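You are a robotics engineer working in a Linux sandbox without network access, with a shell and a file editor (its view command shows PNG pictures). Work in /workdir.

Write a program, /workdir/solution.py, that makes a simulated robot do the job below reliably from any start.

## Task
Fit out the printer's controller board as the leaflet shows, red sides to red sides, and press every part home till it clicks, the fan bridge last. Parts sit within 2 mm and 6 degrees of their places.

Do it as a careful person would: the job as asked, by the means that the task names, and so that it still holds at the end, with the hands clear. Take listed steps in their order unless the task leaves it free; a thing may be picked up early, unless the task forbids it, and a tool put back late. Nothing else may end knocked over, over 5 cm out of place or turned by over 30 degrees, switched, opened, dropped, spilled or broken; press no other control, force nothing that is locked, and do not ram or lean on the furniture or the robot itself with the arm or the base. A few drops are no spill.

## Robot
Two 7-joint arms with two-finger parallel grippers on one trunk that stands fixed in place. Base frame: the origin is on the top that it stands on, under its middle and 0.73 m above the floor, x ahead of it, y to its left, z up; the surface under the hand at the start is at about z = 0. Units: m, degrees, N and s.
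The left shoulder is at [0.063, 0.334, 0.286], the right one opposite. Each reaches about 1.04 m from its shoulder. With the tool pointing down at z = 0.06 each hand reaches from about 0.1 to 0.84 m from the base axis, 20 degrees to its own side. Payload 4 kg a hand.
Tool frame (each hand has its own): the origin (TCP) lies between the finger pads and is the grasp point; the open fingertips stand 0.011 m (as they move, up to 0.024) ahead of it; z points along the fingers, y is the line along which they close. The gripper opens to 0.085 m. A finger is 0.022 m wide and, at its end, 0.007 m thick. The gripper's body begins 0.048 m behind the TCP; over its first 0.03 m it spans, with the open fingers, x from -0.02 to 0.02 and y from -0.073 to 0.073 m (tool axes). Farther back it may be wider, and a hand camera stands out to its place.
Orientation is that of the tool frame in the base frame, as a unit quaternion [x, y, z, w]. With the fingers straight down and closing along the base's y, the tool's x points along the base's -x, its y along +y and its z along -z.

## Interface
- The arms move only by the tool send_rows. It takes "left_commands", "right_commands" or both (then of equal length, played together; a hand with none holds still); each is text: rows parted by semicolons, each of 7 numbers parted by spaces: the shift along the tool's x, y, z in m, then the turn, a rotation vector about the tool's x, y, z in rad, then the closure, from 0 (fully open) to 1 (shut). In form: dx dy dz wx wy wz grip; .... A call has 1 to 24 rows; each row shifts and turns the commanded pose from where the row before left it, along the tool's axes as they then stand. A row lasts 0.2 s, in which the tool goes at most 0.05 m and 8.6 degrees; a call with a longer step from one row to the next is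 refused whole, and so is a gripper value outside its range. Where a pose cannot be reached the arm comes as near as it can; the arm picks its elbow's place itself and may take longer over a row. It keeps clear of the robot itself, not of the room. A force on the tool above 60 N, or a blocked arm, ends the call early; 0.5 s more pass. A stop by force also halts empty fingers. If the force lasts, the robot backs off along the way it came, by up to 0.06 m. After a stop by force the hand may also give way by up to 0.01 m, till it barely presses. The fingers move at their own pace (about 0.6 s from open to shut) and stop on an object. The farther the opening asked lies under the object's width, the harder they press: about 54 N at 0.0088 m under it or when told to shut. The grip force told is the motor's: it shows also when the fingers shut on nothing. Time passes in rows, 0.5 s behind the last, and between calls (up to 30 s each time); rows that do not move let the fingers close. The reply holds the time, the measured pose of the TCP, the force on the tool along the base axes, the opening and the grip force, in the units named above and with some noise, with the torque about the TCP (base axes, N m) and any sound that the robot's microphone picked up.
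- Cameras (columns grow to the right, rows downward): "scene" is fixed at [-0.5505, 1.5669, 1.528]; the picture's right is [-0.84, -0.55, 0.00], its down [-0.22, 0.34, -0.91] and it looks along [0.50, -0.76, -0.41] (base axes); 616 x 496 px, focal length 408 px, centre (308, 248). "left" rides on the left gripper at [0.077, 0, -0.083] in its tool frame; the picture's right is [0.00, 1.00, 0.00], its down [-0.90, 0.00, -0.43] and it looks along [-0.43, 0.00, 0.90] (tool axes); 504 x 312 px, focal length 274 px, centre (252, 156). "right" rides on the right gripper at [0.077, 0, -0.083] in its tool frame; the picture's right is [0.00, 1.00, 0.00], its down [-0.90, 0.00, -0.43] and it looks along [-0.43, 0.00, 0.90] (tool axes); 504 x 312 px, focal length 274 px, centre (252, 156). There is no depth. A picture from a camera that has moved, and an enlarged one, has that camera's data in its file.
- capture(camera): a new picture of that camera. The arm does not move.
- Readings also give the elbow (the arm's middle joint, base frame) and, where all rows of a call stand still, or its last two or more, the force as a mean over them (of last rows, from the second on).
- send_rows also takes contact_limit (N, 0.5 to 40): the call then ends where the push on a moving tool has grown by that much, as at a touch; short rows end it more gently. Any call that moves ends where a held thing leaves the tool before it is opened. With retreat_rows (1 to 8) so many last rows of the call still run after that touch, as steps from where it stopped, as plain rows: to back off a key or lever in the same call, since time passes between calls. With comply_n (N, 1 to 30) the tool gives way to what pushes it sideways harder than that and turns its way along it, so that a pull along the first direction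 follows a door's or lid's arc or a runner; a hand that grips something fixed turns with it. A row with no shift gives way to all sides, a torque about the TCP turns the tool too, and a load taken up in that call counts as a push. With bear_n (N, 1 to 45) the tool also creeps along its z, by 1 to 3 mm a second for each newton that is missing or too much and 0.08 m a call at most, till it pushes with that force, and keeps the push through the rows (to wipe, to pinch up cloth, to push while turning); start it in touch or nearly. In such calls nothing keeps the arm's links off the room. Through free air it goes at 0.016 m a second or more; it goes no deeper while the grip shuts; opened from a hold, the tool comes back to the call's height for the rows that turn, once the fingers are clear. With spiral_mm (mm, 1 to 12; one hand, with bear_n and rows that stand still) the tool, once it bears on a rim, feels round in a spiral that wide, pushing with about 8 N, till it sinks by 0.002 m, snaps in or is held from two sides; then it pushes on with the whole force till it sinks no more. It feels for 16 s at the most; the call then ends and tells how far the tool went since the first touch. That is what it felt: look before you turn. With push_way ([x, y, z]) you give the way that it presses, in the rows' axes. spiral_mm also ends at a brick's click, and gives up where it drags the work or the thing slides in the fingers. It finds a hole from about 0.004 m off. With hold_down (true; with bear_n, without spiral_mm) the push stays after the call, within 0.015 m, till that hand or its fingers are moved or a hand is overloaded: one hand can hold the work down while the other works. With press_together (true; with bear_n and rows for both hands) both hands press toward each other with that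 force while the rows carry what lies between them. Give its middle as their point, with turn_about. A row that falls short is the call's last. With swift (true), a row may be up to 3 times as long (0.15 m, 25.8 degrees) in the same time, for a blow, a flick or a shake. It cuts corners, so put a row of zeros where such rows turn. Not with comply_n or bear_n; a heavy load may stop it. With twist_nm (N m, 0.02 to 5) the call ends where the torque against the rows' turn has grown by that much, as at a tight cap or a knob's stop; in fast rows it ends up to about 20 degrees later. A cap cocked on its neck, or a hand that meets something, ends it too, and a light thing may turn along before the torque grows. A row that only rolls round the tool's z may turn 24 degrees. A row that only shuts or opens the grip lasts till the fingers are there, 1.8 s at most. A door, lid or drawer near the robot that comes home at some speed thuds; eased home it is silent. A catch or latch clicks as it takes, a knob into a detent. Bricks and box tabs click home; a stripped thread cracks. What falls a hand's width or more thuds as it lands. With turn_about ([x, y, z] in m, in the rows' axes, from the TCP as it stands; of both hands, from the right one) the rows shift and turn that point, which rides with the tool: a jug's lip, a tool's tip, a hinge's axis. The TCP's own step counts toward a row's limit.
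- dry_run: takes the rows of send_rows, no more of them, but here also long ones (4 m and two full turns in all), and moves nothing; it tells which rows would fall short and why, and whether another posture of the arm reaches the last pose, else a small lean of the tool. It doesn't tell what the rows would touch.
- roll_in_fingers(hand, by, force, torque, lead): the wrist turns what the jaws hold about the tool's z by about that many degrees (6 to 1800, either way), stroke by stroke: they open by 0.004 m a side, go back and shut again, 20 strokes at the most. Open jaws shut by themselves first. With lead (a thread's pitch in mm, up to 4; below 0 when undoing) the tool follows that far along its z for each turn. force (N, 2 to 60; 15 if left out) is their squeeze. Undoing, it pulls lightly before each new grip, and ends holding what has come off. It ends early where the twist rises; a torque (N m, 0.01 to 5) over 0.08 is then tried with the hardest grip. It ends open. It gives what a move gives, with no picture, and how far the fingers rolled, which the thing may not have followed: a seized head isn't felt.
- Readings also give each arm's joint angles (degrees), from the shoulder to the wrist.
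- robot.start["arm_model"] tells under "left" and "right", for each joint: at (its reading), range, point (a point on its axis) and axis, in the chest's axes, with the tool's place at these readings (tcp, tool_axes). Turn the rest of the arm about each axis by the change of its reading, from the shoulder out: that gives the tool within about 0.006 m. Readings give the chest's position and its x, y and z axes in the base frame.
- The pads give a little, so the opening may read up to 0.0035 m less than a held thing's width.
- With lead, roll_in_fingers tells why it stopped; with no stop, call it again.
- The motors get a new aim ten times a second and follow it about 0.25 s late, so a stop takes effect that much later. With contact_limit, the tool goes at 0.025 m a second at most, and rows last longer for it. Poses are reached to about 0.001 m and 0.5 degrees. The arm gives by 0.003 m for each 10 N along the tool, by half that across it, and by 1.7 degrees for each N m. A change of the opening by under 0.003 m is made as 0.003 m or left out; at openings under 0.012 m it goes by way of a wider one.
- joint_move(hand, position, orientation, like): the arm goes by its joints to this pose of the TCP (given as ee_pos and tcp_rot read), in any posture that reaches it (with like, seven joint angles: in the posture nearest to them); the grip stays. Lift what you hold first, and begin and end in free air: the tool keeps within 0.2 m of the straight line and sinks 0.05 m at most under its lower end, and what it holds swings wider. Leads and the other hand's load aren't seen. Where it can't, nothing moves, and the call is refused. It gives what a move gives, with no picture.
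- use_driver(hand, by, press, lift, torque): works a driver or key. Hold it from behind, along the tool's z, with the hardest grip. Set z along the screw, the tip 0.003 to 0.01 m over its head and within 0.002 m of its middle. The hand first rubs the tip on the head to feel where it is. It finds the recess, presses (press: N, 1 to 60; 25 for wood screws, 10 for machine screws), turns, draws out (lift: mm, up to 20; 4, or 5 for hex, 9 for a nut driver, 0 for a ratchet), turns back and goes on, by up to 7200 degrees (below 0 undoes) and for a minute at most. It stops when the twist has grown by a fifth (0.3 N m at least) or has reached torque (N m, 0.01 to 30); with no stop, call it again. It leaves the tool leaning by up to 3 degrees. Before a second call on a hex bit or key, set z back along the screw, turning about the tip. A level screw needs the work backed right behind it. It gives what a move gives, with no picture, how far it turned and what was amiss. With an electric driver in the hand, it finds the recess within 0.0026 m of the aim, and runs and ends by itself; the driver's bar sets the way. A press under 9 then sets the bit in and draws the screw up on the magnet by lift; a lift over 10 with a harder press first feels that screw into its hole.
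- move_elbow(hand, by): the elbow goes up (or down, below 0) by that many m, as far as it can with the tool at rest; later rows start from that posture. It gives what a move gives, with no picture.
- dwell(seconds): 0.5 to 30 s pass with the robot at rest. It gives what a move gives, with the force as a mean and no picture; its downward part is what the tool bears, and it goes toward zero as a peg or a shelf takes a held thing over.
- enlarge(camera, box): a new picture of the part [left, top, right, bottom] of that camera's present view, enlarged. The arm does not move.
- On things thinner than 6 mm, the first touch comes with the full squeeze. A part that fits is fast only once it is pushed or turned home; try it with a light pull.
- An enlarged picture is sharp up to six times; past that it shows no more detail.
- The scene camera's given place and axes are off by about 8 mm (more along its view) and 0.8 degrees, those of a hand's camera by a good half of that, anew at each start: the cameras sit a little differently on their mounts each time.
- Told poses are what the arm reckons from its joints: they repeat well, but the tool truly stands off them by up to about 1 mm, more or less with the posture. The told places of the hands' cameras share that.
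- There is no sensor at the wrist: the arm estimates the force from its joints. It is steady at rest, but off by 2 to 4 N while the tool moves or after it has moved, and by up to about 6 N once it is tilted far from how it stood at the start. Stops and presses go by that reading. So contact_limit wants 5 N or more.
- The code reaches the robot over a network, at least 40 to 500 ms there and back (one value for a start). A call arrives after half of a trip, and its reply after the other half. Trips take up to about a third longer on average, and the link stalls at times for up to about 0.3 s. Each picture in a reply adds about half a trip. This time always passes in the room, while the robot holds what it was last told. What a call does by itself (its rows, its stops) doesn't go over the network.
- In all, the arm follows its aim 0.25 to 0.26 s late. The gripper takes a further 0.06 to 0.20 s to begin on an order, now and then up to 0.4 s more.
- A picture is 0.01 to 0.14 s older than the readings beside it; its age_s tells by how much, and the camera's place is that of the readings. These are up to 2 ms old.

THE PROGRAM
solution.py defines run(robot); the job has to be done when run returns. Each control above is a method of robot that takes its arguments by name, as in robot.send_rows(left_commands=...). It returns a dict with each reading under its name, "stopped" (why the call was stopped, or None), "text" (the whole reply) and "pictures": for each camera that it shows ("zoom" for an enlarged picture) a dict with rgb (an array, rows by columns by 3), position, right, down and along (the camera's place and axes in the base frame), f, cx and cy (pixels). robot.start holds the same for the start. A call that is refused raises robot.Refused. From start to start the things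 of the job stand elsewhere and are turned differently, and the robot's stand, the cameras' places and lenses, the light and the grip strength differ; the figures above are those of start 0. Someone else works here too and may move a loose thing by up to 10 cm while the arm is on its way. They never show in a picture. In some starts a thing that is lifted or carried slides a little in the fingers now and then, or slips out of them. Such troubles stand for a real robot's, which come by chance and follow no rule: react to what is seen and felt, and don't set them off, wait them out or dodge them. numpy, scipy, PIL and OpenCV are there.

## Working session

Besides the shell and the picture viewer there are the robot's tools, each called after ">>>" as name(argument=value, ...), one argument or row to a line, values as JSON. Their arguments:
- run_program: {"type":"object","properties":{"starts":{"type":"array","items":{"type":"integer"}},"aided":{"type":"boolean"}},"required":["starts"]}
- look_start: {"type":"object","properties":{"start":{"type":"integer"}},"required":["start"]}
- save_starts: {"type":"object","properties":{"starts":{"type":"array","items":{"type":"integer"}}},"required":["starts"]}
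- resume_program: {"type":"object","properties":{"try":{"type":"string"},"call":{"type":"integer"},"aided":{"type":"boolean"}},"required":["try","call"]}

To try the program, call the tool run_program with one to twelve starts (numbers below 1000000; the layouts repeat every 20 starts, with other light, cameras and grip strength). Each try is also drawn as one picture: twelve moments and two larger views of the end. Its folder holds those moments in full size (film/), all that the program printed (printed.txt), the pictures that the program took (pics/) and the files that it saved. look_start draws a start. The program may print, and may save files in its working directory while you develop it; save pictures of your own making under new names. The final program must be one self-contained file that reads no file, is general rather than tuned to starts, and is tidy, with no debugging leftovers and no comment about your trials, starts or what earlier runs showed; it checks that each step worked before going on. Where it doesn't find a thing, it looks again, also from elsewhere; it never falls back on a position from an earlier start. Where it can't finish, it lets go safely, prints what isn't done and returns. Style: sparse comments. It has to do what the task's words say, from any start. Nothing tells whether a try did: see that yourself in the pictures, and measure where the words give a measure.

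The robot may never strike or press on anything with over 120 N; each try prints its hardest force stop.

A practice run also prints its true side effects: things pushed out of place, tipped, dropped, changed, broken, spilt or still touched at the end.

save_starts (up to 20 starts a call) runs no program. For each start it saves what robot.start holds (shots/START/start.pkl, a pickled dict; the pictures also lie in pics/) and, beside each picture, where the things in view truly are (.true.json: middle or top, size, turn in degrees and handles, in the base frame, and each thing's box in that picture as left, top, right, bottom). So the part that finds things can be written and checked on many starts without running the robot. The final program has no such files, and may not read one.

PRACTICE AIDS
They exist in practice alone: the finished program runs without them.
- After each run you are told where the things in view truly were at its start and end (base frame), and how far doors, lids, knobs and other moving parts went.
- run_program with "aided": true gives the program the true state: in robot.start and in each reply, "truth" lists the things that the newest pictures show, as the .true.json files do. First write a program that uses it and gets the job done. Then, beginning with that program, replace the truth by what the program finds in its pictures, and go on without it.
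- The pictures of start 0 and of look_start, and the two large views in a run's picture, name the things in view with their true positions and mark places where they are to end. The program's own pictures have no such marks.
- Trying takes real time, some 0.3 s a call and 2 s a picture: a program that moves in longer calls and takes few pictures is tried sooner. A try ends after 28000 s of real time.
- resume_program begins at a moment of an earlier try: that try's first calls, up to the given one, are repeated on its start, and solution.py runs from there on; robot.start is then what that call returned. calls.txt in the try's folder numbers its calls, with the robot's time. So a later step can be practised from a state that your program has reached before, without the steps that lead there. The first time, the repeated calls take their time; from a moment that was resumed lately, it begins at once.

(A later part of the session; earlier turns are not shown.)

```bash
cd /workdir && cat dev/k_job.py
```

```text
# ---------------------------------------------------------------- handling parts

APPROACH = 0.06
SLIDES = np.array([twist((x * MM, 0, z * MM, 0, np.radians(a), 0)) for x in range(-8, 9) for z in range(-6, 9) for a in range(-24, 25, 4)])
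SMALL_SLIDES = np.array([pose((x * MM, 0, z * MM)) for x, z in ((0, 0), (-1.3, 0), (1.3, 0), (-2.6, 0), (2.6, 0), (0, -1.5), (0, 1.5))])
Plan = collections.namedtuple("Plan", "cost hand grasp seat")


class Hands(Eyes):
    """Picks parts up, hands them over and puts them down."""

    def __init__(self, robot):
        super().__init__(robot)
        self.failures = []

    def reaches(self, hand, part, T, grasp, loaded=False):
        """Postures above a grasp of a part at a pose: drawn back along the fingers, or lifted with the part."""
        goal = T @ grasp.local
        start = shifted(goal, UP * (APPROACH + part.shape.radius / 2)) if loaded else backed(goal, APPROACH)
        gear = self.gear(hand, grasp.opening, (part, grasp) if loaded else None)
        return start, self.choices(hand, start, (goal, grasp.opening), gear, other=False, but=part)

    def takes(self, hand, part, seats, level):
        """Upright grasps above a level with which a hand can put the part in, each with its seat."""
        ground = Ground(self.standing(part), seats[0][:3, 3])
        return [(g, S) for S in seats for grasp in grasps(part, [(S, ground)], 5, above=level) if abs(grasp.local[1, 1]) > 0.9
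                for g in grasp.both_ways() if self.reaches(hand, part, S, g, True)[1]]

    def plan(self, part, T, seats=()):
        """The best way to pick a part at a pose for one of its seats, if any are given; the plan names a seat if it needs no hand-over."""
        others, waist = self.standing(part), WAIST[part.name] * MM
        here = T, Ground(others, apply(T, part.shape.middle), Thing(part.name, part.shape, T))
        if seats:
            there, givers = Ground(others, seats[0][:3, 3]), [h for h in HANDS if self.takes(OTHER[h], part, seats, waist + 0.7 * MM)]
            ways = [Plan(g.cost, h, g, S) for S in seats for g in grasps(part, [here, (S, there)], 31, above=waist) for h in HANDS]
            ways += [Plan(g.cost + 3, h, g, None) for g in grasps(part, [here], below=waist - 0.7 * MM) for h in givers]
        else:
            ways = [Plan(g.cost, h, g, None) for g in grasps(part, [here]) for h in HANDS]
        best = Plan(np.inf, None, None, None)
        for cost, hand, grasp, S in sorted(ways, key=lambda w: w.cost):
            for g in grasp.both_ways() if cost < best.cost else ():
                there = [(0,)] if S is None else self.reaches(hand, part, S, g, True)[1]
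                here = there and self.reaches(hand, part, T, g)[1]
                if here:
                    total = cost + 0.05 * (here[0][0] + there[0][0]) + (bool(seats) and S is None and g.local[2, 0] > 0)
                    total += 6 * sum(h == hand and gap(F, T @ g.local) < 0.015 and angle(F, T @ g.local) < 20 for h, F in self.failures)
                    best = min(best, Plan(total, hand, g, S), key=lambda p: p.cost)
        return best

    def open_to(self, hand, width):
        if 0.3 * MM < abs(self.opening(hand) - width) < 4 * MM:
            self.set_opening(hand, width + 9 * MM)
        self.set_opening(hand, width)

    def take_hold(self, hand, part, grasp, firmly, feel=0.0):
        """Go the last stretch to a grasp, and by 'feel' farther to find the ground; stop short of what is touched there, and grip."""
        goal = part.pose @ grasp.local
        self.move(hand, backed(goal, 0.018), 0.005, exact=True, contact_limit=8)
        if self.line(hand, backed(goal, -feel), 0.003, contact_limit=6):
            short = -apply(inv(goal), self.tool(hand)[:3, 3])[2]
            debug("touched", hand, feel, untwist(inv(goal) @ self.tool(hand))[:3] * 1000)
            if short > 2.5 * MM:
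                raise Trouble(f"something is in the way of the {hand} hand")
            self.line(hand, backed(self.tool(hand), 0.8 * MM))
        self.set_opening(hand, 0 if firmly else grasp.width - 3 * MM)
        debug("grip", hand, grasp.width, self.opening(hand), self.reply[hand + "_gripper_force"], apply(inv(goal), self.tool(hand)[:3, 3]) * 1000)
        if not self.holds(hand, grasp.width):
            self.set_opening(hand, grasp.opening)
            raise Trouble(f"the {hand} hand did not get hold of the {part.name}")
        grasp.local = grasp.local @ pose(apply(inv(goal), self.tool(hand)[:3, 3]) * [1, 0, 1])

    def let_go(self, hand):
        grasp, self.held[hand] = self.held[hand][1], None
        self.set_opening(hand, max(grasp.opening, grasp.width + 5 * MM))
        self.move(hand, backed(self.tool(hand), 0.03), 0.008)

    def measure(self, hand, views, wander=0.6):
        """See how the part sits in the fingers, which let it slide and swing only along their pads."""
        part, grasp = self.held[hand]
        shape, others, tool = part.shape, nearby(self.standing(), part.middle, 0.1), self.tool(hand)
        scans = [Scan(view, [t for t in self.standing() if t.name != "wall"], part.middle) for view in views]
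        closing, fits = np.abs(grasp.local[:3, 1]), []
        slid = tool @ SLIDES @ inv(grasp.local)
        likely = slid[np.argsort(-sum(scan.score(shape, slid, 0.3, 100) for scan in scans))[:20:4]]
        for start in [*(tool @ SMALL_SLIDES @ inv(grasp.local)), *likely]:
            T, support = fit_edges(shape, start, views, REACHES[2:], np.r_[1.5 - 0.7 * closing, 1 + 2 * closing], others, wander)
            score = np.mean([scan.score(shape, T[None], 0.3, 400)[0] for scan in scans])
            doubt = min(6 * np.linalg.norm(apply(T, shape.middle) - part.middle) / MM + 3 * angle(T, part.pose), 50)
            fits.append((merit(support, 0.3 * score) - doubt, T, support))
        _, T, support = max(fits, key=lambda f: f[0])
        debug_fit("held", part, T, support, views)
        if support < 0.4:
            raise Trouble(f"the {part.name} is not in the {hand} hand as it should be")
        part.pose, grasp.local = T, inv(T) @ tool

    def close_up(self, hand, part):
        return self.picture(hand, part.middle, 0.015 + 1.9 * part.shape.radius)

    def pick(self, part, hand, grasp, firmly):
        start, postures = self.reaches(hand, part, part.pose, grasp)
        self.failures.append((hand, part.pose @ grasp.local))
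        self.park(OTHER[hand])
        self.open_to(hand, grasp.opening)
        self.travel(hand, start, postures)
        try:
            self.move(hand, backed(part.pose @ grasp.local, 0.035), contact_limit=10)
            view, others = self.close_up(hand, part), nearby(self.standing(part), part.middle, 0.05)
            T, _ = fit_edges(part.shape, part.pose, [view, *part.views], REACHES, (2, 2, 2, 4, 4, 4), others)
            support = fit_edges(part.shape, T, [view], (0.4, 0.3), (0.3, 0.3, 0.3, 1, 1, 1), others)[1]
            debug_fit("pick", part, T, support, [view])
            if support < 0.4 or gap(T, part.pose) > 4 * MM:
                raise Trouble(f"the {part.name} has moved")
            part.pose, flat = T, np.ptp(apply(T, part.shape.corners)[:, 2]) < 0.009
            self.take_hold(hand, part, grasp, firmly, 4 * MM * flat)
        except Trouble:
            self.line(hand, start)
            raise
        self.failures.pop()
        self.held[hand] = part, grasp
        self.move(hand, shifted(self.tool(hand), 0.015 * UP), 0.005)
        self.move(hand, shifted(start, 0.015 * UP))
        self.measure(hand, [self.close_up(hand, part)])

    def meetings(self, giver, part, held, takes):
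        """Poses in the air at which both hands can hold the part; those that are low and off the board first."""
        taker, found = OTHER[giver], []
        for trial in range(2500):
            if len(found) >= 12 or (found and trial > 500):
                break
            take, seat = takes[trial % len(takes)]
            a, b = held.local[:3, 2], take.local[:3, 2]
            across = turn(UP, self.random.normal(0, 30)) @ turn((1, 0, 0), self.random.normal(0, 15)) @ [0, -SIDE[giver], 0]
            roll = self.random.uniform(-180, 180) if a @ b < -0.8 else self.random.normal(0, 25)
            R = turn(across, roll) @ Rotation.align_vectors([across, -UP], [a - b, a + b + 0.01], [np.inf, 1])[0].as_matrix()
            H = pose(self.random.uniform((0.16, -0.2, 0.08), (0.36, 0.2, 0.2 + 0.0003 * min(trial, 800))), R)
            give = self.choices(giver, H @ held.local, (backed(H @ held.local, 0.08), held.opening), other=False)
            get = give and self.choices(taker, backed(H @ take.local, 0.09), (H @ take.local, take.opening), self.gear(taker, take.opening), other=False)
            for (c1, q1), (c2, q2) in itertools.product(give[:2], get[:2]):
                if ball_gap(arm_balls(giver, q1, self.gear(giver))[0], arm_balls(taker, q2, self.gear(taker, take.opening))[0]) > 0.02:
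                    over_board = BOARD.distance(apply(inv(self.board.pose), H[None, :3, 3] * [1, 1, 0]))[0] < 0.04
                    found.append((0.3 * (c1 + c2) + 20 * H[2, 3] + 1.5 * over_board, H, take, seat, q1, q2))
                    break
        debug("meeting", trial, len(found))
        return [f[1:] for f in sorted(found, key=lambda f: f[0])]

    def hand_over(self, giver, seats):
        taker, (part, held) = OTHER[giver], self.held[giver]
        level = max(held.level + 1.3 * MM, (WAIST[part.name] + 0.7) * MM)
        takes = [(g, S) for g, S in self.takes(taker, part, seats, level) if hands_apart(held, g) > 0]
        if not takes:
            raise Trouble(f"the {part.name} cannot be handed over as it is held")
        for H, take, seat, q1, q2 in self.meetings(giver, part, held, takes):
            self.open_to(taker, take.opening)
            if self.reach(giver, q1, H @ held.local) and self.reach(taker, q2, backed(H @ take.local, 0.09)):
                break
        else:
            raise Trouble("the hands find no place to meet")
        try:
            self.move(taker, backed(part.pose @ take.local, 0.03))
            self.measure(giver, [self.close_up(h, part) for h in (taker, giver)])
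            take.local[2, 3] += max(held.level + 1.2 * MM - take.level, 0)
            self.take_hold(taker, part, take, True)
        except Trouble:
            self.line(taker, backed(self.tool(taker), 0.07))
            raise
        self.held[taker] = part, take
        self.let_go(giver)
        self.move(giver, backed(self.tool(giver), 0.05))
        self.measure(taker, [self.close_up(h, part) for h in (taker, giver)])
        return seat

    def lay_places(self, hand, part, grasp, seats):
        """Poses on free table in which a hand can lay a part down, best those from which it is easy to fit."""
        shape, others, found = part.shape, self.standing(part), []
        turns = np.concatenate(resting_turns(shape))
        fingers = apply(grasp.local, np.r_[FINGER + [0, grasp.opening / 2, 0], FINGER * [1, -1, 1] - [0, grasp.opening / 2, 0]] + UP * tip_reach(grasp.width))
        lowest = (turns[:, 2] @ shape.corners.T).min(1)
        drop = np.maximum(lowest - (turns[:, 2] @ fingers.T).min(1), 0) + 0.5 * MM
        costs = drop / (2 * MM) + np.array([lean(R @ grasp.local[:3, :3]) / 30 for R in turns]) ** 2
        for trial in range(4000):
            if len(found) >= 30:
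                break
            i = self.random.choice(np.flatnonzero(costs < costs.min() + 0.5 + trial / 1000))
            T = pose((*self.random.uniform((0.1, -0.36), (0.38, 0.36)) + [0, self.board.pose[1, 3]], drop[i] - lowest[i]), turns[i])
            outline = apply(T, shape.points[::len(shape.points) // 60])
            room = min(t.shape.distance(apply(inv(t.pose), outline)).min() for t in others)
            postures = room > 0.035 - 6e-6 * trial and self.reaches(hand, part, T, grasp, True)[1]
            if postures:
                found.append((costs[i] + 0.1 * postures[0][0] + 4 * gap(T, part.pose) - 40 * min(room, 0.06), T))
        rated = []
        for cost, T in sorted(found, key=lambda f: f[0]):
            if sum(c < 99 for c, _ in rated) < 5:
                rated.append((cost + min(self.plan(part, resting(shape, 0, 0)(T[None].copy())[0], seats).cost, 200), T))
        return [T for _, T in sorted(rated, key=lambda f: f[0])]

    def put_down(self, hand, seats):
        part, grasp = self.held[hand]
        self.park(OTHER[hand])
        for T in self.lay_places(hand, part, grasp, seats)[:8]:
            start, postures = self.reaches(hand, part, T, grasp, True)
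            if any(self.reach(hand, q, start) for _, q in postures[:2]):
                break
        else:
            T = resting(part.shape, 0, 0)(part.pose[None].copy())[0]
        debug("lay", part.name, hand, apply(T, part.shape.middle))
        if self.line(hand, shifted(T, 0.015 * UP) @ grasp.local, contact_limit=8) or self.line(hand, T @ grasp.local, 0.003, contact_limit=6):
            self.line(hand, shifted(self.tool(hand), MM * UP))
        part.views = []
        self.let_go(hand)
        self.move(hand, backed(self.tool(hand), 0.04))

    def fingertip_stance(self, part, path):
        """A hand and an upright tool pose in which its shut fingertips can follow a path over a part."""
        ground, found = Ground(self.standing(part), path[0]), []
        for hand, yaw in itertools.product(HANDS, range(0, 360, 30)):
            R = turn(UP, yaw) @ self.board.pose[:3, :3] @ DOWN
            first, last = (pose(p + tip_reach(0) * UP, R) for p in (path[0], path[-1]))
            tight = ground.fit(R, path, np.zeros(len(path)))[0].max()
            if tight < np.inf and self.choices(hand, backed(last, 0.05), (last, 0), self.gear(hand, 0), False, part):
                postures = self.choices(hand, backed(first, 0.05), (first, 0), self.gear(hand, 0), False, part)
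                found += [(tight + 0.1 * postures[0][0], hand, first, postures)] if postures else []
        return min(found, key=lambda f: f[0], default=None)

    def fingertips_over(self, hand, T, postures):
        self.park(OTHER[hand])
        self.set_opening(hand, 0)
        self.travel(hand, backed(T, 0.05), postures)
        self.move(hand, backed(T, 0.004), 0.008, exact=True, contact_limit=8)

    def drag(self, part):
        """Draw a part that cannot be gripped, under the shut fingertips, toward more room."""
        points, others = apply(part.pose, part.shape.points[::5]), self.standing(part)
        top, ways = np.r_[part.middle[:2], points[:, 2].max()], []

        def room(by):
            return min([0.03] + [shape.distance(apply(inv(T), points + by + 2 * MM * UP)).min() for shape, T in nearby(others, top, 0.1)])

        for azimuth in range(0, 360, 20):
            steps = np.arange(0, 0.041, 0.002)[:, None] * turn(UP, azimuth)[:, 0]
            count = np.argmin([room(by) > min(room(0), MM) - 0.3 * MM for by in steps] + [False])
            for k in {min(count, most) for most in (9, 15, 21)} - {0, 1, 2}:
                cost = min(self.plan(part, shifted(part.pose, steps[k - 1])).cost, 30)
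                ways.append((cost + self.random.uniform(0, 2) - 0.1 * k, top + steps[:k]))
        for _, path in sorted(ways, key=lambda w: w[0]):
            stance = self.fingertip_stance(part, path)
            if stance:
                break
        else:
            raise Trouble(f"the {part.name} cannot be got at")
        _, hand, T, postures = stance
        debug("drag", part.name, hand, path[0], path[-1])
        self.fingertips_over(hand, T, postures)
        self.line(hand, backed(T, -0.005), 0.002, contact_limit=5)
        self.line(hand, shifted(self.tool(hand), path[-1] - path[0] - 0.5 * MM * UP), 0.002, contact_limit=15)
        part.pose, part.views = shifted(part.pose, (self.tool(hand) - T)[:3, 3] * [1, 1, 0]), []
        self.move(hand, backed(self.tool(hand), 0.06))
```

```bash
cd /workdir && cat dev/l_job.py
```

```text
# ---------------------------------------------------------------- the job

GIVE, MOST_PUSH = 0.13 * MM, 48


class Job(Hands):

    def __init__(self, robot):
        super().__init__(robot)
        self.done, self.stale = [], False

    def seat_poses(self, task):
        T = self.board.pose @ pose(np.array(task.place) * MM)
        return [T] if task.name in KEYED else [T, T @ HALF_TURN]

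    def seats_for(self, part):
        return self.seat_poses(next(task for task in SEATS if task.name == part.name and task not in self.done))

    def watch(self, hand):
        """Turn the other hand's camera on a held part from where it adds the most to the holder's view; gives the hands that see it."""
        (part, grasp), watcher, tool = self.held[hand], OTHER[hand], self.tool(hand)
        foot, screens = part.pose[:3, 3], [(finger_shape(grasp.width), tool), *nearby(self.standing(), part.middle, 0.1)]

        def worth(azimuth, lean):
            eye = apply(view_pose(foot, 0.25, azimuth, lean), CAMERA[:3, 3])
            return in_sight(part, eye, screens) * (1 - (unit(eye - foot) @ unit(apply(tool, CAMERA[:3, 3]) - foot)) ** 2)

        self.spread(watcher)
        distances = np.array([0.19, 0.25, 0.32, 0.42]) + 0.5 * part.shape.radius
        for azimuth, lean in sorted(itertools.product(range(0, 360, 30), (72, 60, 48, 36)), key=lambda a: -worth(*a)):
            if self.face(watcher, foot - 0.008 * UP, [azimuth], lean, distances, self.board) is not None:
                debug("watch", azimuth, lean, worth(azimuth, lean))
                return [hand, watcher]
        return [hand]

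    def board_views(self, hands, part):
        return [self.register(self.picture(h, part.middle - 0.007 * UP, 0.03 + 1.7 * part.shape.radius)) for h in hands]

    def align(self, hand, cameras, hover):
        """Bring the held part to a pose over its socket, by sight."""
        part, grasp = self.held[hand]
        for height in (0.012, 0, 0, 0):
            self.move(hand, shifted(hover, height * UP) @ grasp.local, 0.005, exact=not height, contact_limit=6)
            before = part.pose
            self.measure(hand, self.board_views(cameras, part), wander=0.2)
            if not height and gap(part.pose, before) < 0.8 * MM and angle(part.pose, before) < 1.5:
                break
        self.move(hand, shifted(hover, -1.5 * MM * UP) @ grasp.local, exact=True)

    def press(self, hand, goal):
        """Push down toward a tool pose, giving way to the sides, till it clicks or will go no farther; then ease off."""
        zero, clicks, aim, extra = self.force(hand), self.clicks, self.tool(hand)[:3, 3], 1
        for _ in range(40):
            force, ahead = self.force(hand) - zero, goal[:3, 3] - self.tool(hand)[:3, 3]
            debug("  press", -ahead / MM, force, self.clicks - clicks)
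            if force[2] > MOST_PUSH or ahead[2] > 4 * MM or extra == 0:
                break
            extra -= self.clicks > clicks
            step = np.r_[0.6 * ahead[:2], -1.3 * MM] if force[2] < 4 else np.r_[GIVE * (force - np.clip(force, -2.5, 2.5))[:2], -1.8 * MM]
            aim = aim + step
            if self.shift(hand, step):
                return self.clicks > clicks
        self.shift(hand, self.tool(hand)[:3, 3] - aim)
        debug("  eased", (self.tool(hand)[:3, 3] - goal[:3, 3]) / MM, self.force(hand) - zero)
        return self.clicks > clicks

    def insert(self, hand, seat, task):
        """Put the held part in its socket and let go of it there."""
        part, grasp = self.held[hand]
        start, postures = self.reaches(hand, part, seat, grasp, True)
        if not postures:
            raise Trouble(f"the {part.name} cannot be put in as it is held")
        self.park(OTHER[hand])
        self.travel(hand, start, postures)
        depth = (task.rim - task.place[2]) * MM
        hover = shifted(seat, UP * (depth + 3 * MM))
        self.move(hand, shifted(hover, 0.012 * UP) @ grasp.local, contact_limit=10)
        cameras = self.watch(hand)
        for _ in range(3):
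            self.align(hand, cameras, hover)
            debug("aligned", part.name, hand, "half-turned" if angle(seat, self.board.pose) > 90 else "")
            clicked = self.press(hand, seat @ grasp.local)
            if clicked:
                break
            self.measure(hand, self.board_views(cameras, part), wander=0.2)
            debug("no click", untwist(inv(seat) @ part.pose) * np.repeat([1000, 57.3], 3))
            if gap(part.pose, seat) < depth - 2 * MM and angle(part.pose, seat) < 5:
                break
            self.move(hand, shifted(self.tool(hand), 0.012 * UP), 0.004)
        else:
            raise Trouble(f"the {part.name} does not go in")
        self.record(task, part, clicked)
        self.let_go(hand)
        self.confirm(hand, cameras, part, seat, task)

    def record(self, task, part, home):
        part.loose = not home
        self.done = [t for t in self.done if t != task] + [task] * bool(home)

    def sits(self, cameras, part, seat):
        """Whether a part is seen at its seat."""
        part.pose, others = seat, nearby(self.standing(part), apply(seat, part.shape.middle), 0.1)
        views = self.board_views(cameras, part)
        fits = [fit_edges(part.shape, shifted(seat, UP * z * MM), views, REACHES[2:], (1, 1, 2, 2, 2, 2), others, 0.2) for z in (0, 2, 4)]
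        T, support = max(fits, key=lambda f: f[1] - 15 * gap(f[0], seat))
        debug_fit("seated", part, T, support, views)
        return support > 0.45 and gap(T, seat) < 1.5 * MM and angle(T, seat) < 5

    def confirm(self, hand, cameras, part, seat, task):
        """Look at a part in its socket; press it with the fingertips if it has not clicked or stands proud."""
        seen = self.sits(cameras, part, seat)
        self.move(hand, backed(self.tool(hand), 0.04))
        if seen and task in self.done:
            return
        stance = self.fingertip_stance(part, apply(seat, [UP * part.shape.hi[:, 2].max()]))
        if not stance:
            raise Trouble(f"the {part.name} cannot be pressed")
        _, hand, T, postures = stance
        self.fingertips_over(hand, shifted(T, 0.005 * UP), postures)
        clicked = self.press(hand, T)
        self.move(hand, backed(T, 0.06))
        self.record(task, part, clicked or task in self.done)
        self.inspect(part)
        debug("pushed", clicked, untwist(inv(seat) @ part.pose) * np.repeat([1000, 57.3], 3))
        off = min(gap(part.pose, S) / (2 * MM) + angle(part.pose, S) / 12 for S in self.seat_poses(task))
        self.record(task, part, off < (2 if task in self.done else 0.8))

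    def neighbours(self, shape, T, reach):
        """The loose things within reach of a shape at a pose, the nearest first."""
        gaps = {t: t.shape.distance(apply(inv(t.pose) @ T, shape.corners)).min() for t in self.things if t.loose}
        return sorted((t for t in gaps if gaps[t] < reach), key=gaps.get)

    def cost_without(self, other, part):
        self.things.remove(other)
        cost = self.plan(part, part.pose).cost
        self.things.append(other)
        return cost

    def set_aside(self, part):
        """Move a part to open table; where it is hard to grip, move what hems it in, or drag it."""
        plan = self.plan(part, part.pose)
        for other in self.neighbours(part.shape, part.pose, 0.06) if plan.cost > 10 else ():
            if other is not part and self.cost_without(other, part) + self.plan(other, other.pose).cost < plan.cost:
                self.inspect(other)
                part, plan = other, self.plan(other, other.pose)
                break
        if plan.cost > 24:
            return self.drag(part)
        debug("aside", part.name, part.middle, plan.cost, plan.hand, plan.grasp.width, plan.grasp.opening, lean(part.pose @ plan.grasp.local))
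        self.pick(part, plan.hand, plan.grasp, part.name == "bridge")
        self.put_down(plan.hand, self.seats_for(part))

    def tidy_hands(self):
        """Bring both hands up and have them empty."""
        for hand in HANDS:
            if self.held[hand] and not self.holds(hand, self.held[hand][1].width):
                self.things.remove(self.held[hand][0])
                self.held[hand], self.stale = None, True
            if self.tool(hand)[2, 3] < 0.08:
                self.line(hand, shifted(self.tool(hand), UP * (0.1 - self.tool(hand)[2, 3])), 0.01)
        for hand in HANDS:
            if self.held[hand]:
                self.put_down(hand, self.seats_for(self.held[hand][0]))

    def advance(self, task, attempt):
        """Fit a part, or take one step that makes this easier."""
        self.tidy_hands()
        if self.stale or not any(t.loose and t.name == task.name for t in self.things):
            self.survey(elsewhere=not self.stale or attempt % 4 == 3)
            self.stale = False
        seats, parts = self.seat_poses(task), [t for t in self.things if t.loose and t.name == task.name]
        if not parts:
            raise Trouble(f"no {task.name} is to be seen")
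        in_the_way = self.neighbours(SHAPES[task.name], seats[0], 0.02)
        part = in_the_way[0] if in_the_way else min(parts, key=lambda p: self.plan(p, p.pose, seats).cost)
        self.inspect(part)
        if part.name != task.name or len(in_the_way) > 1:
            return self.set_aside(part)
        cost, hand, grasp, seat = self.plan(part, part.pose, seats)
        if cost >= min(self.plan(part, part.pose).cost + 9 + attempt, 24):
            return self.set_aside(part)
        debug("plan", task.name, part.middle, round(cost, 1), hand, grasp.width, grasp.opening, lean(part.pose @ grasp.local), seat is None)
        self.pick(part, hand, grasp, seat is not None)
        if seat is None:
            seat, hand = self.hand_over(hand, seats), OTHER[hand]
        self.insert(hand, seat, task)

    def fit(self, task):
        for attempt in range(10):
            if task in self.done:
                return
            try:
                self.advance(task, attempt)
            except Trouble as trouble:
                debug("TROUBLE", trouble)
                self.stale |= isinstance(trouble, Lost)

    def work(self):
        self.set_up()
        for task in SEATS[:-1] * 2:
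            self.fit(task)
        if len(self.done) == len(SEATS) - 1:
            self.fit(SEATS[-1])

    def finish(self):
        self.tidy_hands()
        for hand in HANDS:
            self.park(hand)


def run(robot):
    job = Job(robot)
    for step in (job.work, job.finish):
        try:
            step()
        except Trouble as trouble:
            print("Stopped:", trouble)
    missing = [task.name for task in SEATS if task not in job.done]
    print("Not fitted: " + ", ".join(missing) if missing else "All parts are fitted.")
```

```bash
cd /workdir && cat dev/h_motion.py dev/i_grasp.py
```

```text
# ---------------------------------------------------------------- moving the arms

class Trouble(Exception):
    """A step did not work out; the caller looks again and retries."""


class Declined(Trouble):
    """The robot refused a call."""


def rows_between(start, goal, closure, step):
    d = inv(start) @ goal
    spin = untwist(d)[3:]
    n = int(max(1, np.ceil(np.linalg.norm(d[:3, 3]) / step), np.ceil(np.degrees(np.linalg.norm(spin)) / 8)))
    return [[*Rotation.from_rotvec(-spin * i / n).apply(d[:3, 3] / n), *spin / n, closure] for i in range(n)]


class Arms:
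    """Both arms, their cameras, and the things that they have to keep clear of."""

    def __init__(self, robot):
        self.robot, self.reply = robot, robot.start
        self.closure = {h: 0.0 for h in HANDS}
        self.mount = {h: np.eye(4) for h in HANDS}
        self.gain = {h: white_balance(robot.start["pictures"][h]["rgb"]) for h in HANDS}
        self.held = {h: None for h in HANDS}
        self.things = []
        self.clicks = 0
        self.random = np.random.default_rng(0)

    def call(self, control, **arguments):
        try:
            self.reply = {**self.reply, **getattr(self.robot, control)(**arguments)}
        except self.robot.Refused as refusal:
            raise Declined(str(refusal)) from None
        self.clicks += sum(line.count("snap") + line.count("click") for line in self.reply["text"].splitlines() if line.startswith("heard"))
        for hand in HANDS:
            if self.held[hand]:
                part, grasp = self.held[hand]
                part.pose = self.tool(hand) @ inv(grasp.local)
        return self.reply

    def tool(self, hand):
        return pose(self.reply[hand + "_ee_pos"], Rotation.from_quat(self.reply[hand + "_tcp_rot"]).as_matrix())

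    def joints(self, hand):
        return np.radians(self.reply[hand + "_joint angles"])

    def opening(self, hand):
        return self.reply[hand + "_opening"]

    def force(self, hand):
        return np.array(self.reply[hand + "_wrist_force"])

    def holds(self, hand, width):
        return max(width - 4 * MM, 1.5 * MM) < self.opening(hand) < width + 1.5 * MM and self.reply[hand + "_gripper_force"] > 5

    def send(self, hand, rows, **options):
        for i in range(0, len(rows), 24):
            text = "; ".join(" ".join(f"{v:.6f}" for v in row) for row in rows[i:i + 24])
            if self.call("send_rows", **{hand + "_commands": text}, **options)["stopped"]:
                break
        return self.reply["stopped"]

    def still(self, hand, count):
        return [[0, 0, 0, 0, 0, 0, self.closure[hand]]] * count

    def shift(self, hand, by):
        """Shift the commanded pose along the base axes."""
        return self.send(hand, [[*by @ self.tool(hand)[:3, :3], 0, 0, 0, self.closure[hand]]] + self.still(hand, 2))

    def line(self, hand, goal, step=0.02, **options):
        """Straight move; gives the reason if it was stopped."""
        return self.send(hand, rows_between(self.tool(hand), goal, self.closure[hand], step) + self.still(hand, 2), **options)

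    def move(self, hand, goal, step=0.02, exact=False, **options):
        """Straight move that has to arrive."""
        for _ in range(4 if exact else 2):
            if self.line(hand, goal, step, **options):
                raise Trouble(f"the {hand} hand was stopped: {self.reply['stopped']}")
            if gap(self.tool(hand), goal) < (0.2 if exact else 2.5) * MM and angle(self.tool(hand), goal) < (0.25 if exact else 3):
                break
        if gap(self.tool(hand), goal) > 4 * MM:
            raise Trouble(f"the {hand} hand fell short")

    def set_opening(self, hand, width):
        self.closure[hand] = float(np.clip(1 - width / FULL_OPENING, 0, 1))
        self.send(hand, self.still(hand, 3))

    def gear(self, hand, opening=None, held=None):
        """Balls round a hand, its fingertips and its load."""
        opening = self.opening(hand) if opening is None else opening
        balls = np.r_[hand_balls(opening), [(0, s * (opening / 2 + 0.004), tip_reach(opening) - 0.012, 0.014) for s in (-1, 1)]]
        if held or self.held[hand]:
            part, grasp = held or self.held[hand]
            half = np.ptp(part.shape.corners, axis=0) / 2
            along = np.array([max(half[0] - 0.015, 0), 0, 0])
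            ends = apply(inv(grasp.local), [part.shape.middle - along, part.shape.middle + along])
            balls = np.r_[balls, chain(*ends, 5 if along[0] else 1, np.linalg.norm(half - along))]
        return balls

    def balls(self, hand):
        return arm_balls(hand, self.joints(hand), self.gear(hand))[0]

    def standing(self, *but):
        but = [*but, *(held[0] for held in self.held.values() if held)]
        return [t for t in self.things if t not in but]

    def clearance(self, hand, q, gear, things, other=True):
        """For rows of joint angles, the room to the table, the things and the robot itself."""
        balls = arm_balls(hand, q, gear)
        centres, radii = balls[:, 4:, :3].reshape(-1, 3), balls[:, 4:, 3].ravel()
        free = centres[:, 2] - radii
        for thing in things:
            local = apply(inv(thing.pose), centres)
            near = np.linalg.norm(local - thing.shape.middle, axis=1) - radii < thing.shape.radius + 0.04
            if near.any() and thing.name != "robot":
                free[near] = np.minimum(free[near], thing.shape.distance(local[near]) - radii[near])
        gaps = [free.reshape(len(balls), -1).min(1), ball_gap(balls, np.r_[TRUNK, COLUMNS[COLUMNS[:, 1] * SIDE[hand] < 0]]),
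                ball_gap(balls[:, 11:], COLUMNS), ball_gap(balls[:, 14:], balls[:, :5])]
        return np.min(gaps + ([ball_gap(balls, self.balls(OTHER[hand])) - 0.01] if other else []), 0)

    def choices(self, hand, goal, then=None, gear=None, other=True, but=None):
        """Good postures at a goal, the cheapest first; 'then' is a pose near by and an opening to which the hand goes on."""
        q, room = postures(hand, goal)
        index, things = np.flatnonzero(room > 5), self.standing(but)
        if len(index) and then:
            following, more = postures(hand, then[0])
            room = np.where(np.abs(following - q).max(1) < 1.0, np.minimum(room, more), -1)
            index = np.flatnonzero(room > 5)
            if len(index):
                index = index[self.clearance(hand, following[index], hand_balls(then[1]), things, False) > 0.003]
        if len(index):
            index = index[self.clearance(hand, q[index], self.gear(hand) if gear is None else gear, things, other) > 0.008]
        cost = np.abs(q - self.joints(hand)) @ JOINT_COST + 2.5 * np.abs(SWIVEL) + 15 / np.maximum(room, 1)
        return [(cost[i], q[i]) for i in sorted(index, key=lambda i: cost[i])]

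    def path_clear(self, hand, a, b):
        t = np.linspace(0, 1, 3 + int(np.abs(b - a) @ JOINT_COST / 0.05))
        q = a + (b - a) * t[:, None]
        tcp = forward(hand, q)[0][:, -1]
        along = np.clip((tcp - tcp[0]) @ unit(tcp[-1] - tcp[0]), 0, np.linalg.norm(tcp[-1] - tcp[0]))
        stray = np.linalg.norm(tcp - tcp[0] - along[:, None] * unit(tcp[-1] - tcp[0]), axis=1).max()
        if stray > 0.17 or tcp[:, 2].min() < min(tcp[0, 2], tcp[-1, 2]) - 0.04:
            return False
        gear, gain = self.gear(hand), 0.03 * np.abs(b - a) @ JOINT_COST * t
        height = (arm_balls(hand, q, gear)[:, 4:] @ [0, 0, 1, -1]).min(1)
        return all((room >= np.minimum(wanted, np.minimum(room[0] + gain, room[-1] + gain[::-1]) - 0.003)).all()
                   for room, wanted in ((height, 0.055), (self.clearance(hand, q, gear, self.standing()), 0.02)))

    def route(self, hand, goal):
        """Joint waypoints from the present posture to a goal posture, or None."""
        start = self.joints(hand)
        if self.path_clear(hand, start, goal):
            return [goal]
        outward, inward = [], []
        for trial in range(80):
            share = self.random.choice([0, 1, self.random.uniform(0.1, 0.9)], p=[0.15, 0.15, 0.7])
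            via = start + (goal - start) * share + self.random.normal(0, 0.05 + 0.007 * trial, 7)
            via[1] -= np.sign(via[1]) * self.random.uniform(0, 0.4)
            via = np.clip(via, JOINT_MIN + 0.15, JOINT_MAX - 0.1)
            if self.clearance(hand, via, self.gear(hand), self.standing())[0] < 0.03:
                continue
            first, second = self.path_clear(hand, start, via), self.path_clear(hand, via, goal)
            if first and second:
                return [via, goal]
            for a, b in [(via, v) for v in inward[-3:] if first] + [(v, via) for v in outward[-3:] if second]:
                if self.path_clear(hand, a, b):
                    return [a, b, goal]
            outward += [via] * first
            inward += [via] * second
        return None

    def swing(self, hand, q, goal=None, splits=4):
        """One joint move; where the robot declines it, its halves."""
        places, R = forward(hand, q)
        T = pose(places[0, -1], R[0]) if goal is None else goal
        try:
            self.call("joint_move", hand=hand, position=T[:3, 3].tolist(), like=np.degrees(q).tolist(),
                      orientation=Rotation.from_matrix(T[:3, :3]).as_quat().tolist())
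        except Declined:
            debug("refused", hand, splits, np.degrees(self.joints(hand)), np.degrees(q), T[:3, 3])
            return splits > 0 and self.swing(hand, (self.joints(hand) + q) / 2, None, splits - 1) and self.swing(hand, q, goal, splits - 1)
        if self.reply["stopped"]:
            raise Trouble(f"the {hand} arm was stopped: {self.reply['stopped']}")
        return True

    def reach(self, hand, q, goal):
        way = self.route(hand, q)
        return bool(way) and all(self.swing(hand, via) for via in way[:-1]) and self.swing(hand, q, goal)

    def travel(self, hand, goal, among=None):
        """Go to a pose through free air, in one of the given postures or any; the other arm makes way if it has to."""
        for _ in range(2):
            for _, q in (among or self.choices(hand, goal))[:4]:
                if self.clearance(hand, q, self.gear(hand), [])[0] > 0 and self.reach(hand, q, goal):
                    return
            self.park(OTHER[hand])
        raise Trouble(f"no way for the {hand} arm")

    def withdraw(self, hand):
        """Try to take a hand out to its own side."""
        spot = np.array([0.3, 0.58 * SIDE[hand], 0.33])
        if np.linalg.norm(self.tool(hand)[:3, 3] - spot) < 0.02:
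            return True
        goals = [pose(spot, turn(UP, a) @ DOWN) for a in range(0, 360, 45)]
        ways = sorted(((cost, q, T) for T in goals for cost, q in self.choices(hand, T)[:2]), key=lambda w: w[0])
        return any(self.reach(hand, q, T) for _, q, T in ways[:4])

    def park(self, hand):
        for _ in range(2):
            if self.withdraw(hand) or (not self.held[OTHER[hand]] and self.withdraw(OTHER[hand]) and self.withdraw(hand)):
                return
            self.line(hand, shifted(self.tool(hand), 0.05 * UP), contact_limit=10)
        raise Trouble(f"the {hand} arm cannot make way")

# ---------------------------------------------------------------- choosing grasps

# Room at each finger on the way in, margin to other things, and the cost of making do with them.
CARE = [(4.5 * MM, 3 * MM, 0.0), (3 * MM, 1.5 * MM, 0.8), (1.8 * MM, 0.7 * MM, 2.5)]
PAD = 11 * MM
FINGER = np.array([(x, y, z) for x in np.linspace(-11, 11, 9) for y, z in ((0, 0), (3.5, 0), (7, 0), (7, -8), (7, -18))]
                  + [(x, y, z) for x in (-11, 11) for y in (0, 7) for z in np.arange(-35, 0, 2.5)]
                  + [(x, y, z) for x in (-7, 0, 7) for y, z in ((10, -7), (12.5, -12), (14.5, -19), (18, -26))]) * MM


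class Grasp:
    """The tool's pose in the part's frame, the width held there, and the opening on the way in."""

    def __init__(self, local, width, opening, cost=0.0):
        self.local, self.width, self.opening, self.cost = local, width, opening, cost

    @property
    def level(self):
        """The highest level of the part that the fingertips come to."""
        return apply(self.local, (0, 0, tip_reach(self.width)))[2] + PAD * abs(self.local[2, 0])

    def both_ways(self):
        return [self, Grasp(self.local @ HALF_TURN, self.width, self.opening, self.cost)]


class Ground:
    """Heights of the things round a point, widened by each margin."""
    CELL, HALF = 0.7 * MM, 0.075

    def __init__(self, things, point, part=None):
        count = int(2 * self.HALF / self.CELL)
        self.corner, eye = point[:2] - self.HALF, np.r_[point[:2], 10.0]
        cells = np.indices((count, count)).reshape(2, -1).T * self.CELL + self.corner
        rays, reach = np.c_[cells, np.zeros(len(cells))] - eye, np.ones(len(cells))
        for shape, T in nearby([t for t in things if t.shape is not MAST], point, 1.5 * self.HALF):
            reach = np.minimum(reach, shape.cast(apply(inv(T), eye), rays @ T[:3, :3]).min(0))
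        height = np.float32(10 * (1 - reach)).reshape(count, count)
        disks = [cv2.getStructuringElement(cv2.MORPH_ELLIPSE, (2 * round(m / self.CELL) + 1,) * 2) for _, m, _ in CARE]
        self.heights = np.array([cv2.dilate(height, disk) for disk in disks] + [cv2.erode(height, disks[1])])
        if part:
            hovering = self.headroom(apply(part.pose, part.shape.corners), -1)
            self.heights += hovering if abs(hovering) < 1.5 * MM else 0

    def headroom(self, points, level):
        i, j = np.moveaxis(np.clip((points[..., :2] - self.corner) / self.CELL + 0.5, 0, self.heights.shape[1] - 1).astype(int), -1, 0)
        return (points[..., 2] - self.heights[level][i, j]).min(-1)

    def fit(self, R, tips, widths):
        """For each place of the fingertips, the cost of the most careful level at which they fit, and that level's room."""
        cost, room = np.full(len(tips), np.inf), np.zeros(len(tips))
        for level, (side, _, price) in enumerate(CARE):
            finger = np.r_[FINGER + [0, side, 0], FINGER[FINGER[:, 1] == 0] + [0, min(side, 2 * MM), 0]]
            free = np.min([self.headroom((tips + s * widths[:, None] / 2 * R[:, 1])[:, None] + finger * [1, s, 1] @ R.T, level) for s in (-1, 1)], 0)
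            here = np.where(free > 0.1 * MM, price + 0.3 * ramp(free, 2 * MM, 0), np.inf)
            cost, room = np.minimum(cost, here), np.where(here < cost, side, room)
        return cost, room


def tool_axes(axis, degrees):
    y = np.eye(3)[axis]
    z = turn(y, degrees) @ np.roll(y, 1)
    return np.array([np.cross(y, z), y, z]).T


@functools.cache
def pinches(shape, axis, degrees):
    """Ways to pinch a shape along one of its axes from one side: middles of the fingertips, widths, costs."""
    R, cell = tool_axes(axis, degrees), max(0.6 * MM, shape.radius / 70)
    ranges = [[0.0] if k == axis else np.arange(shape.lo[:, k].min() + cell / 2, shape.hi[:, k].max(), cell) for k in range(3)]
    cells = np.stack(np.meshgrid(*ranges), -1).reshape(-1, 3)
    covered = ((cells[:, None] >= shape.lo) & (cells[:, None] <= shape.hi) | (np.arange(3) == axis)).all(2)
    flat, covered = cells[covered.any(1)] @ R, covered[covered.any(1)]
    sturdy = np.where((shape.hi - shape.lo).min(1) > 0.9 * MM, 1, 0.35)
    u, d = (a.reshape(-1, 1) for a in np.meshgrid(shape.middle @ R[:, 0] + np.arange(-16, 17) * MM, flat[:, 2].min() + np.arange(2.5, 25, 0.5) * MM))
    surely, maybe = ((np.abs(flat[:, 0] - u) < PAD + m) & (flat[:, 2] < d + m) for m in (-0.5 * MM, 0.9 * MM))
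    faces, areas, middles = [], [], []
    for extent in (shape.hi[:, axis], -shape.lo[:, axis]):
        outer = np.where(covered, extent, -1)
        faces.append(np.where(maybe, outer.max(1), -1).max(1))
        touch = (surely & (outer.max(1) > faces[-1][:, None] - 0.6 * MM)) * sturdy[outer.argmax(1)]
        areas.append(touch.sum(1) * (cell / MM) ** 2 + 1e-6)
        middles.append(touch @ flat[:, [0, 2]] / (touch.sum(1)[:, None] + 1e-6))
    tips, width, area = np.c_[u, (faces[0] - faces[1]) / 2, d] @ R.T, faces[0] + faces[1], np.minimum(*areas)
    cost = 40 / area + 0.03 * np.abs(middles[0][:, 0] - u[:, 0]) / MM + 0.3 * np.linalg.norm(middles[0] - middles[1], axis=1) / MM
    good = (area > 2.5) & (width < 0.06) & (width > 3 * MM)
    return tips[good], width[good], cost[good]


def lean(R):
    return np.degrees(np.arccos(np.clip(-R[2, 2], -1, 1)))


def grasps(part, places, most_lean=50, above=-np.inf, below=np.inf):
    """For each side, the best grasp between two levels of the part that fits at all the places (pose, ground); the cheapest first."""
    found = []
    for axis, degrees in itertools.product(range(2 if np.isfinite([above, below]).any() else 3), range(0, 360, 15)):
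        R = tool_axes(axis, degrees)
        leans = [lean(T[:3, :3] @ R) for T, _ in places]
        if sum(leans) > most_lean * len(places) ** 0.5 or max(leans) > most_lean or (below < np.inf and R[2, 2] < -0.01):
            continue
        tips, width, cost = pinches(part.shape, axis, degrees)
        keep = (tips[:, 2] - PAD * abs(R[2, 0]) > above) & (tips[:, 2] + PAD * abs(R[2, 0]) < below)
        tips, width, cost, room = tips[keep], width[keep], cost[keep] + sum((a / 30) ** 2 for a in leans), []
        if not len(tips):
            continue
        for T, ground in places:
            price, side = ground.fit(T[:3, :3] @ R, apply(T, tips), width)
            cost, room = cost + price, room + [side]
        i = cost.argmin()
        if cost[i] < np.inf:
            found.append(Grasp(pose(tips[i] - tip_reach(width[i]) * R[:, 2], R), width[i], width[i] + 2 * min(side[i] for side in room), cost[i]))
    return sorted(found, key=lambda g: g.cost)


def backed(T, distance):
    return T @ pose((0, 0, -distance))


def hands_apart(a, b):
    """Room between two grippers that hold the same part."""
    balls = [hand_balls(g.opening) for g in (a, b)]
    return ball_gap(*(np.c_[apply(g.local, B[:, :3]), B[:, 3]] for g, B in zip((a, b), balls)))
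```

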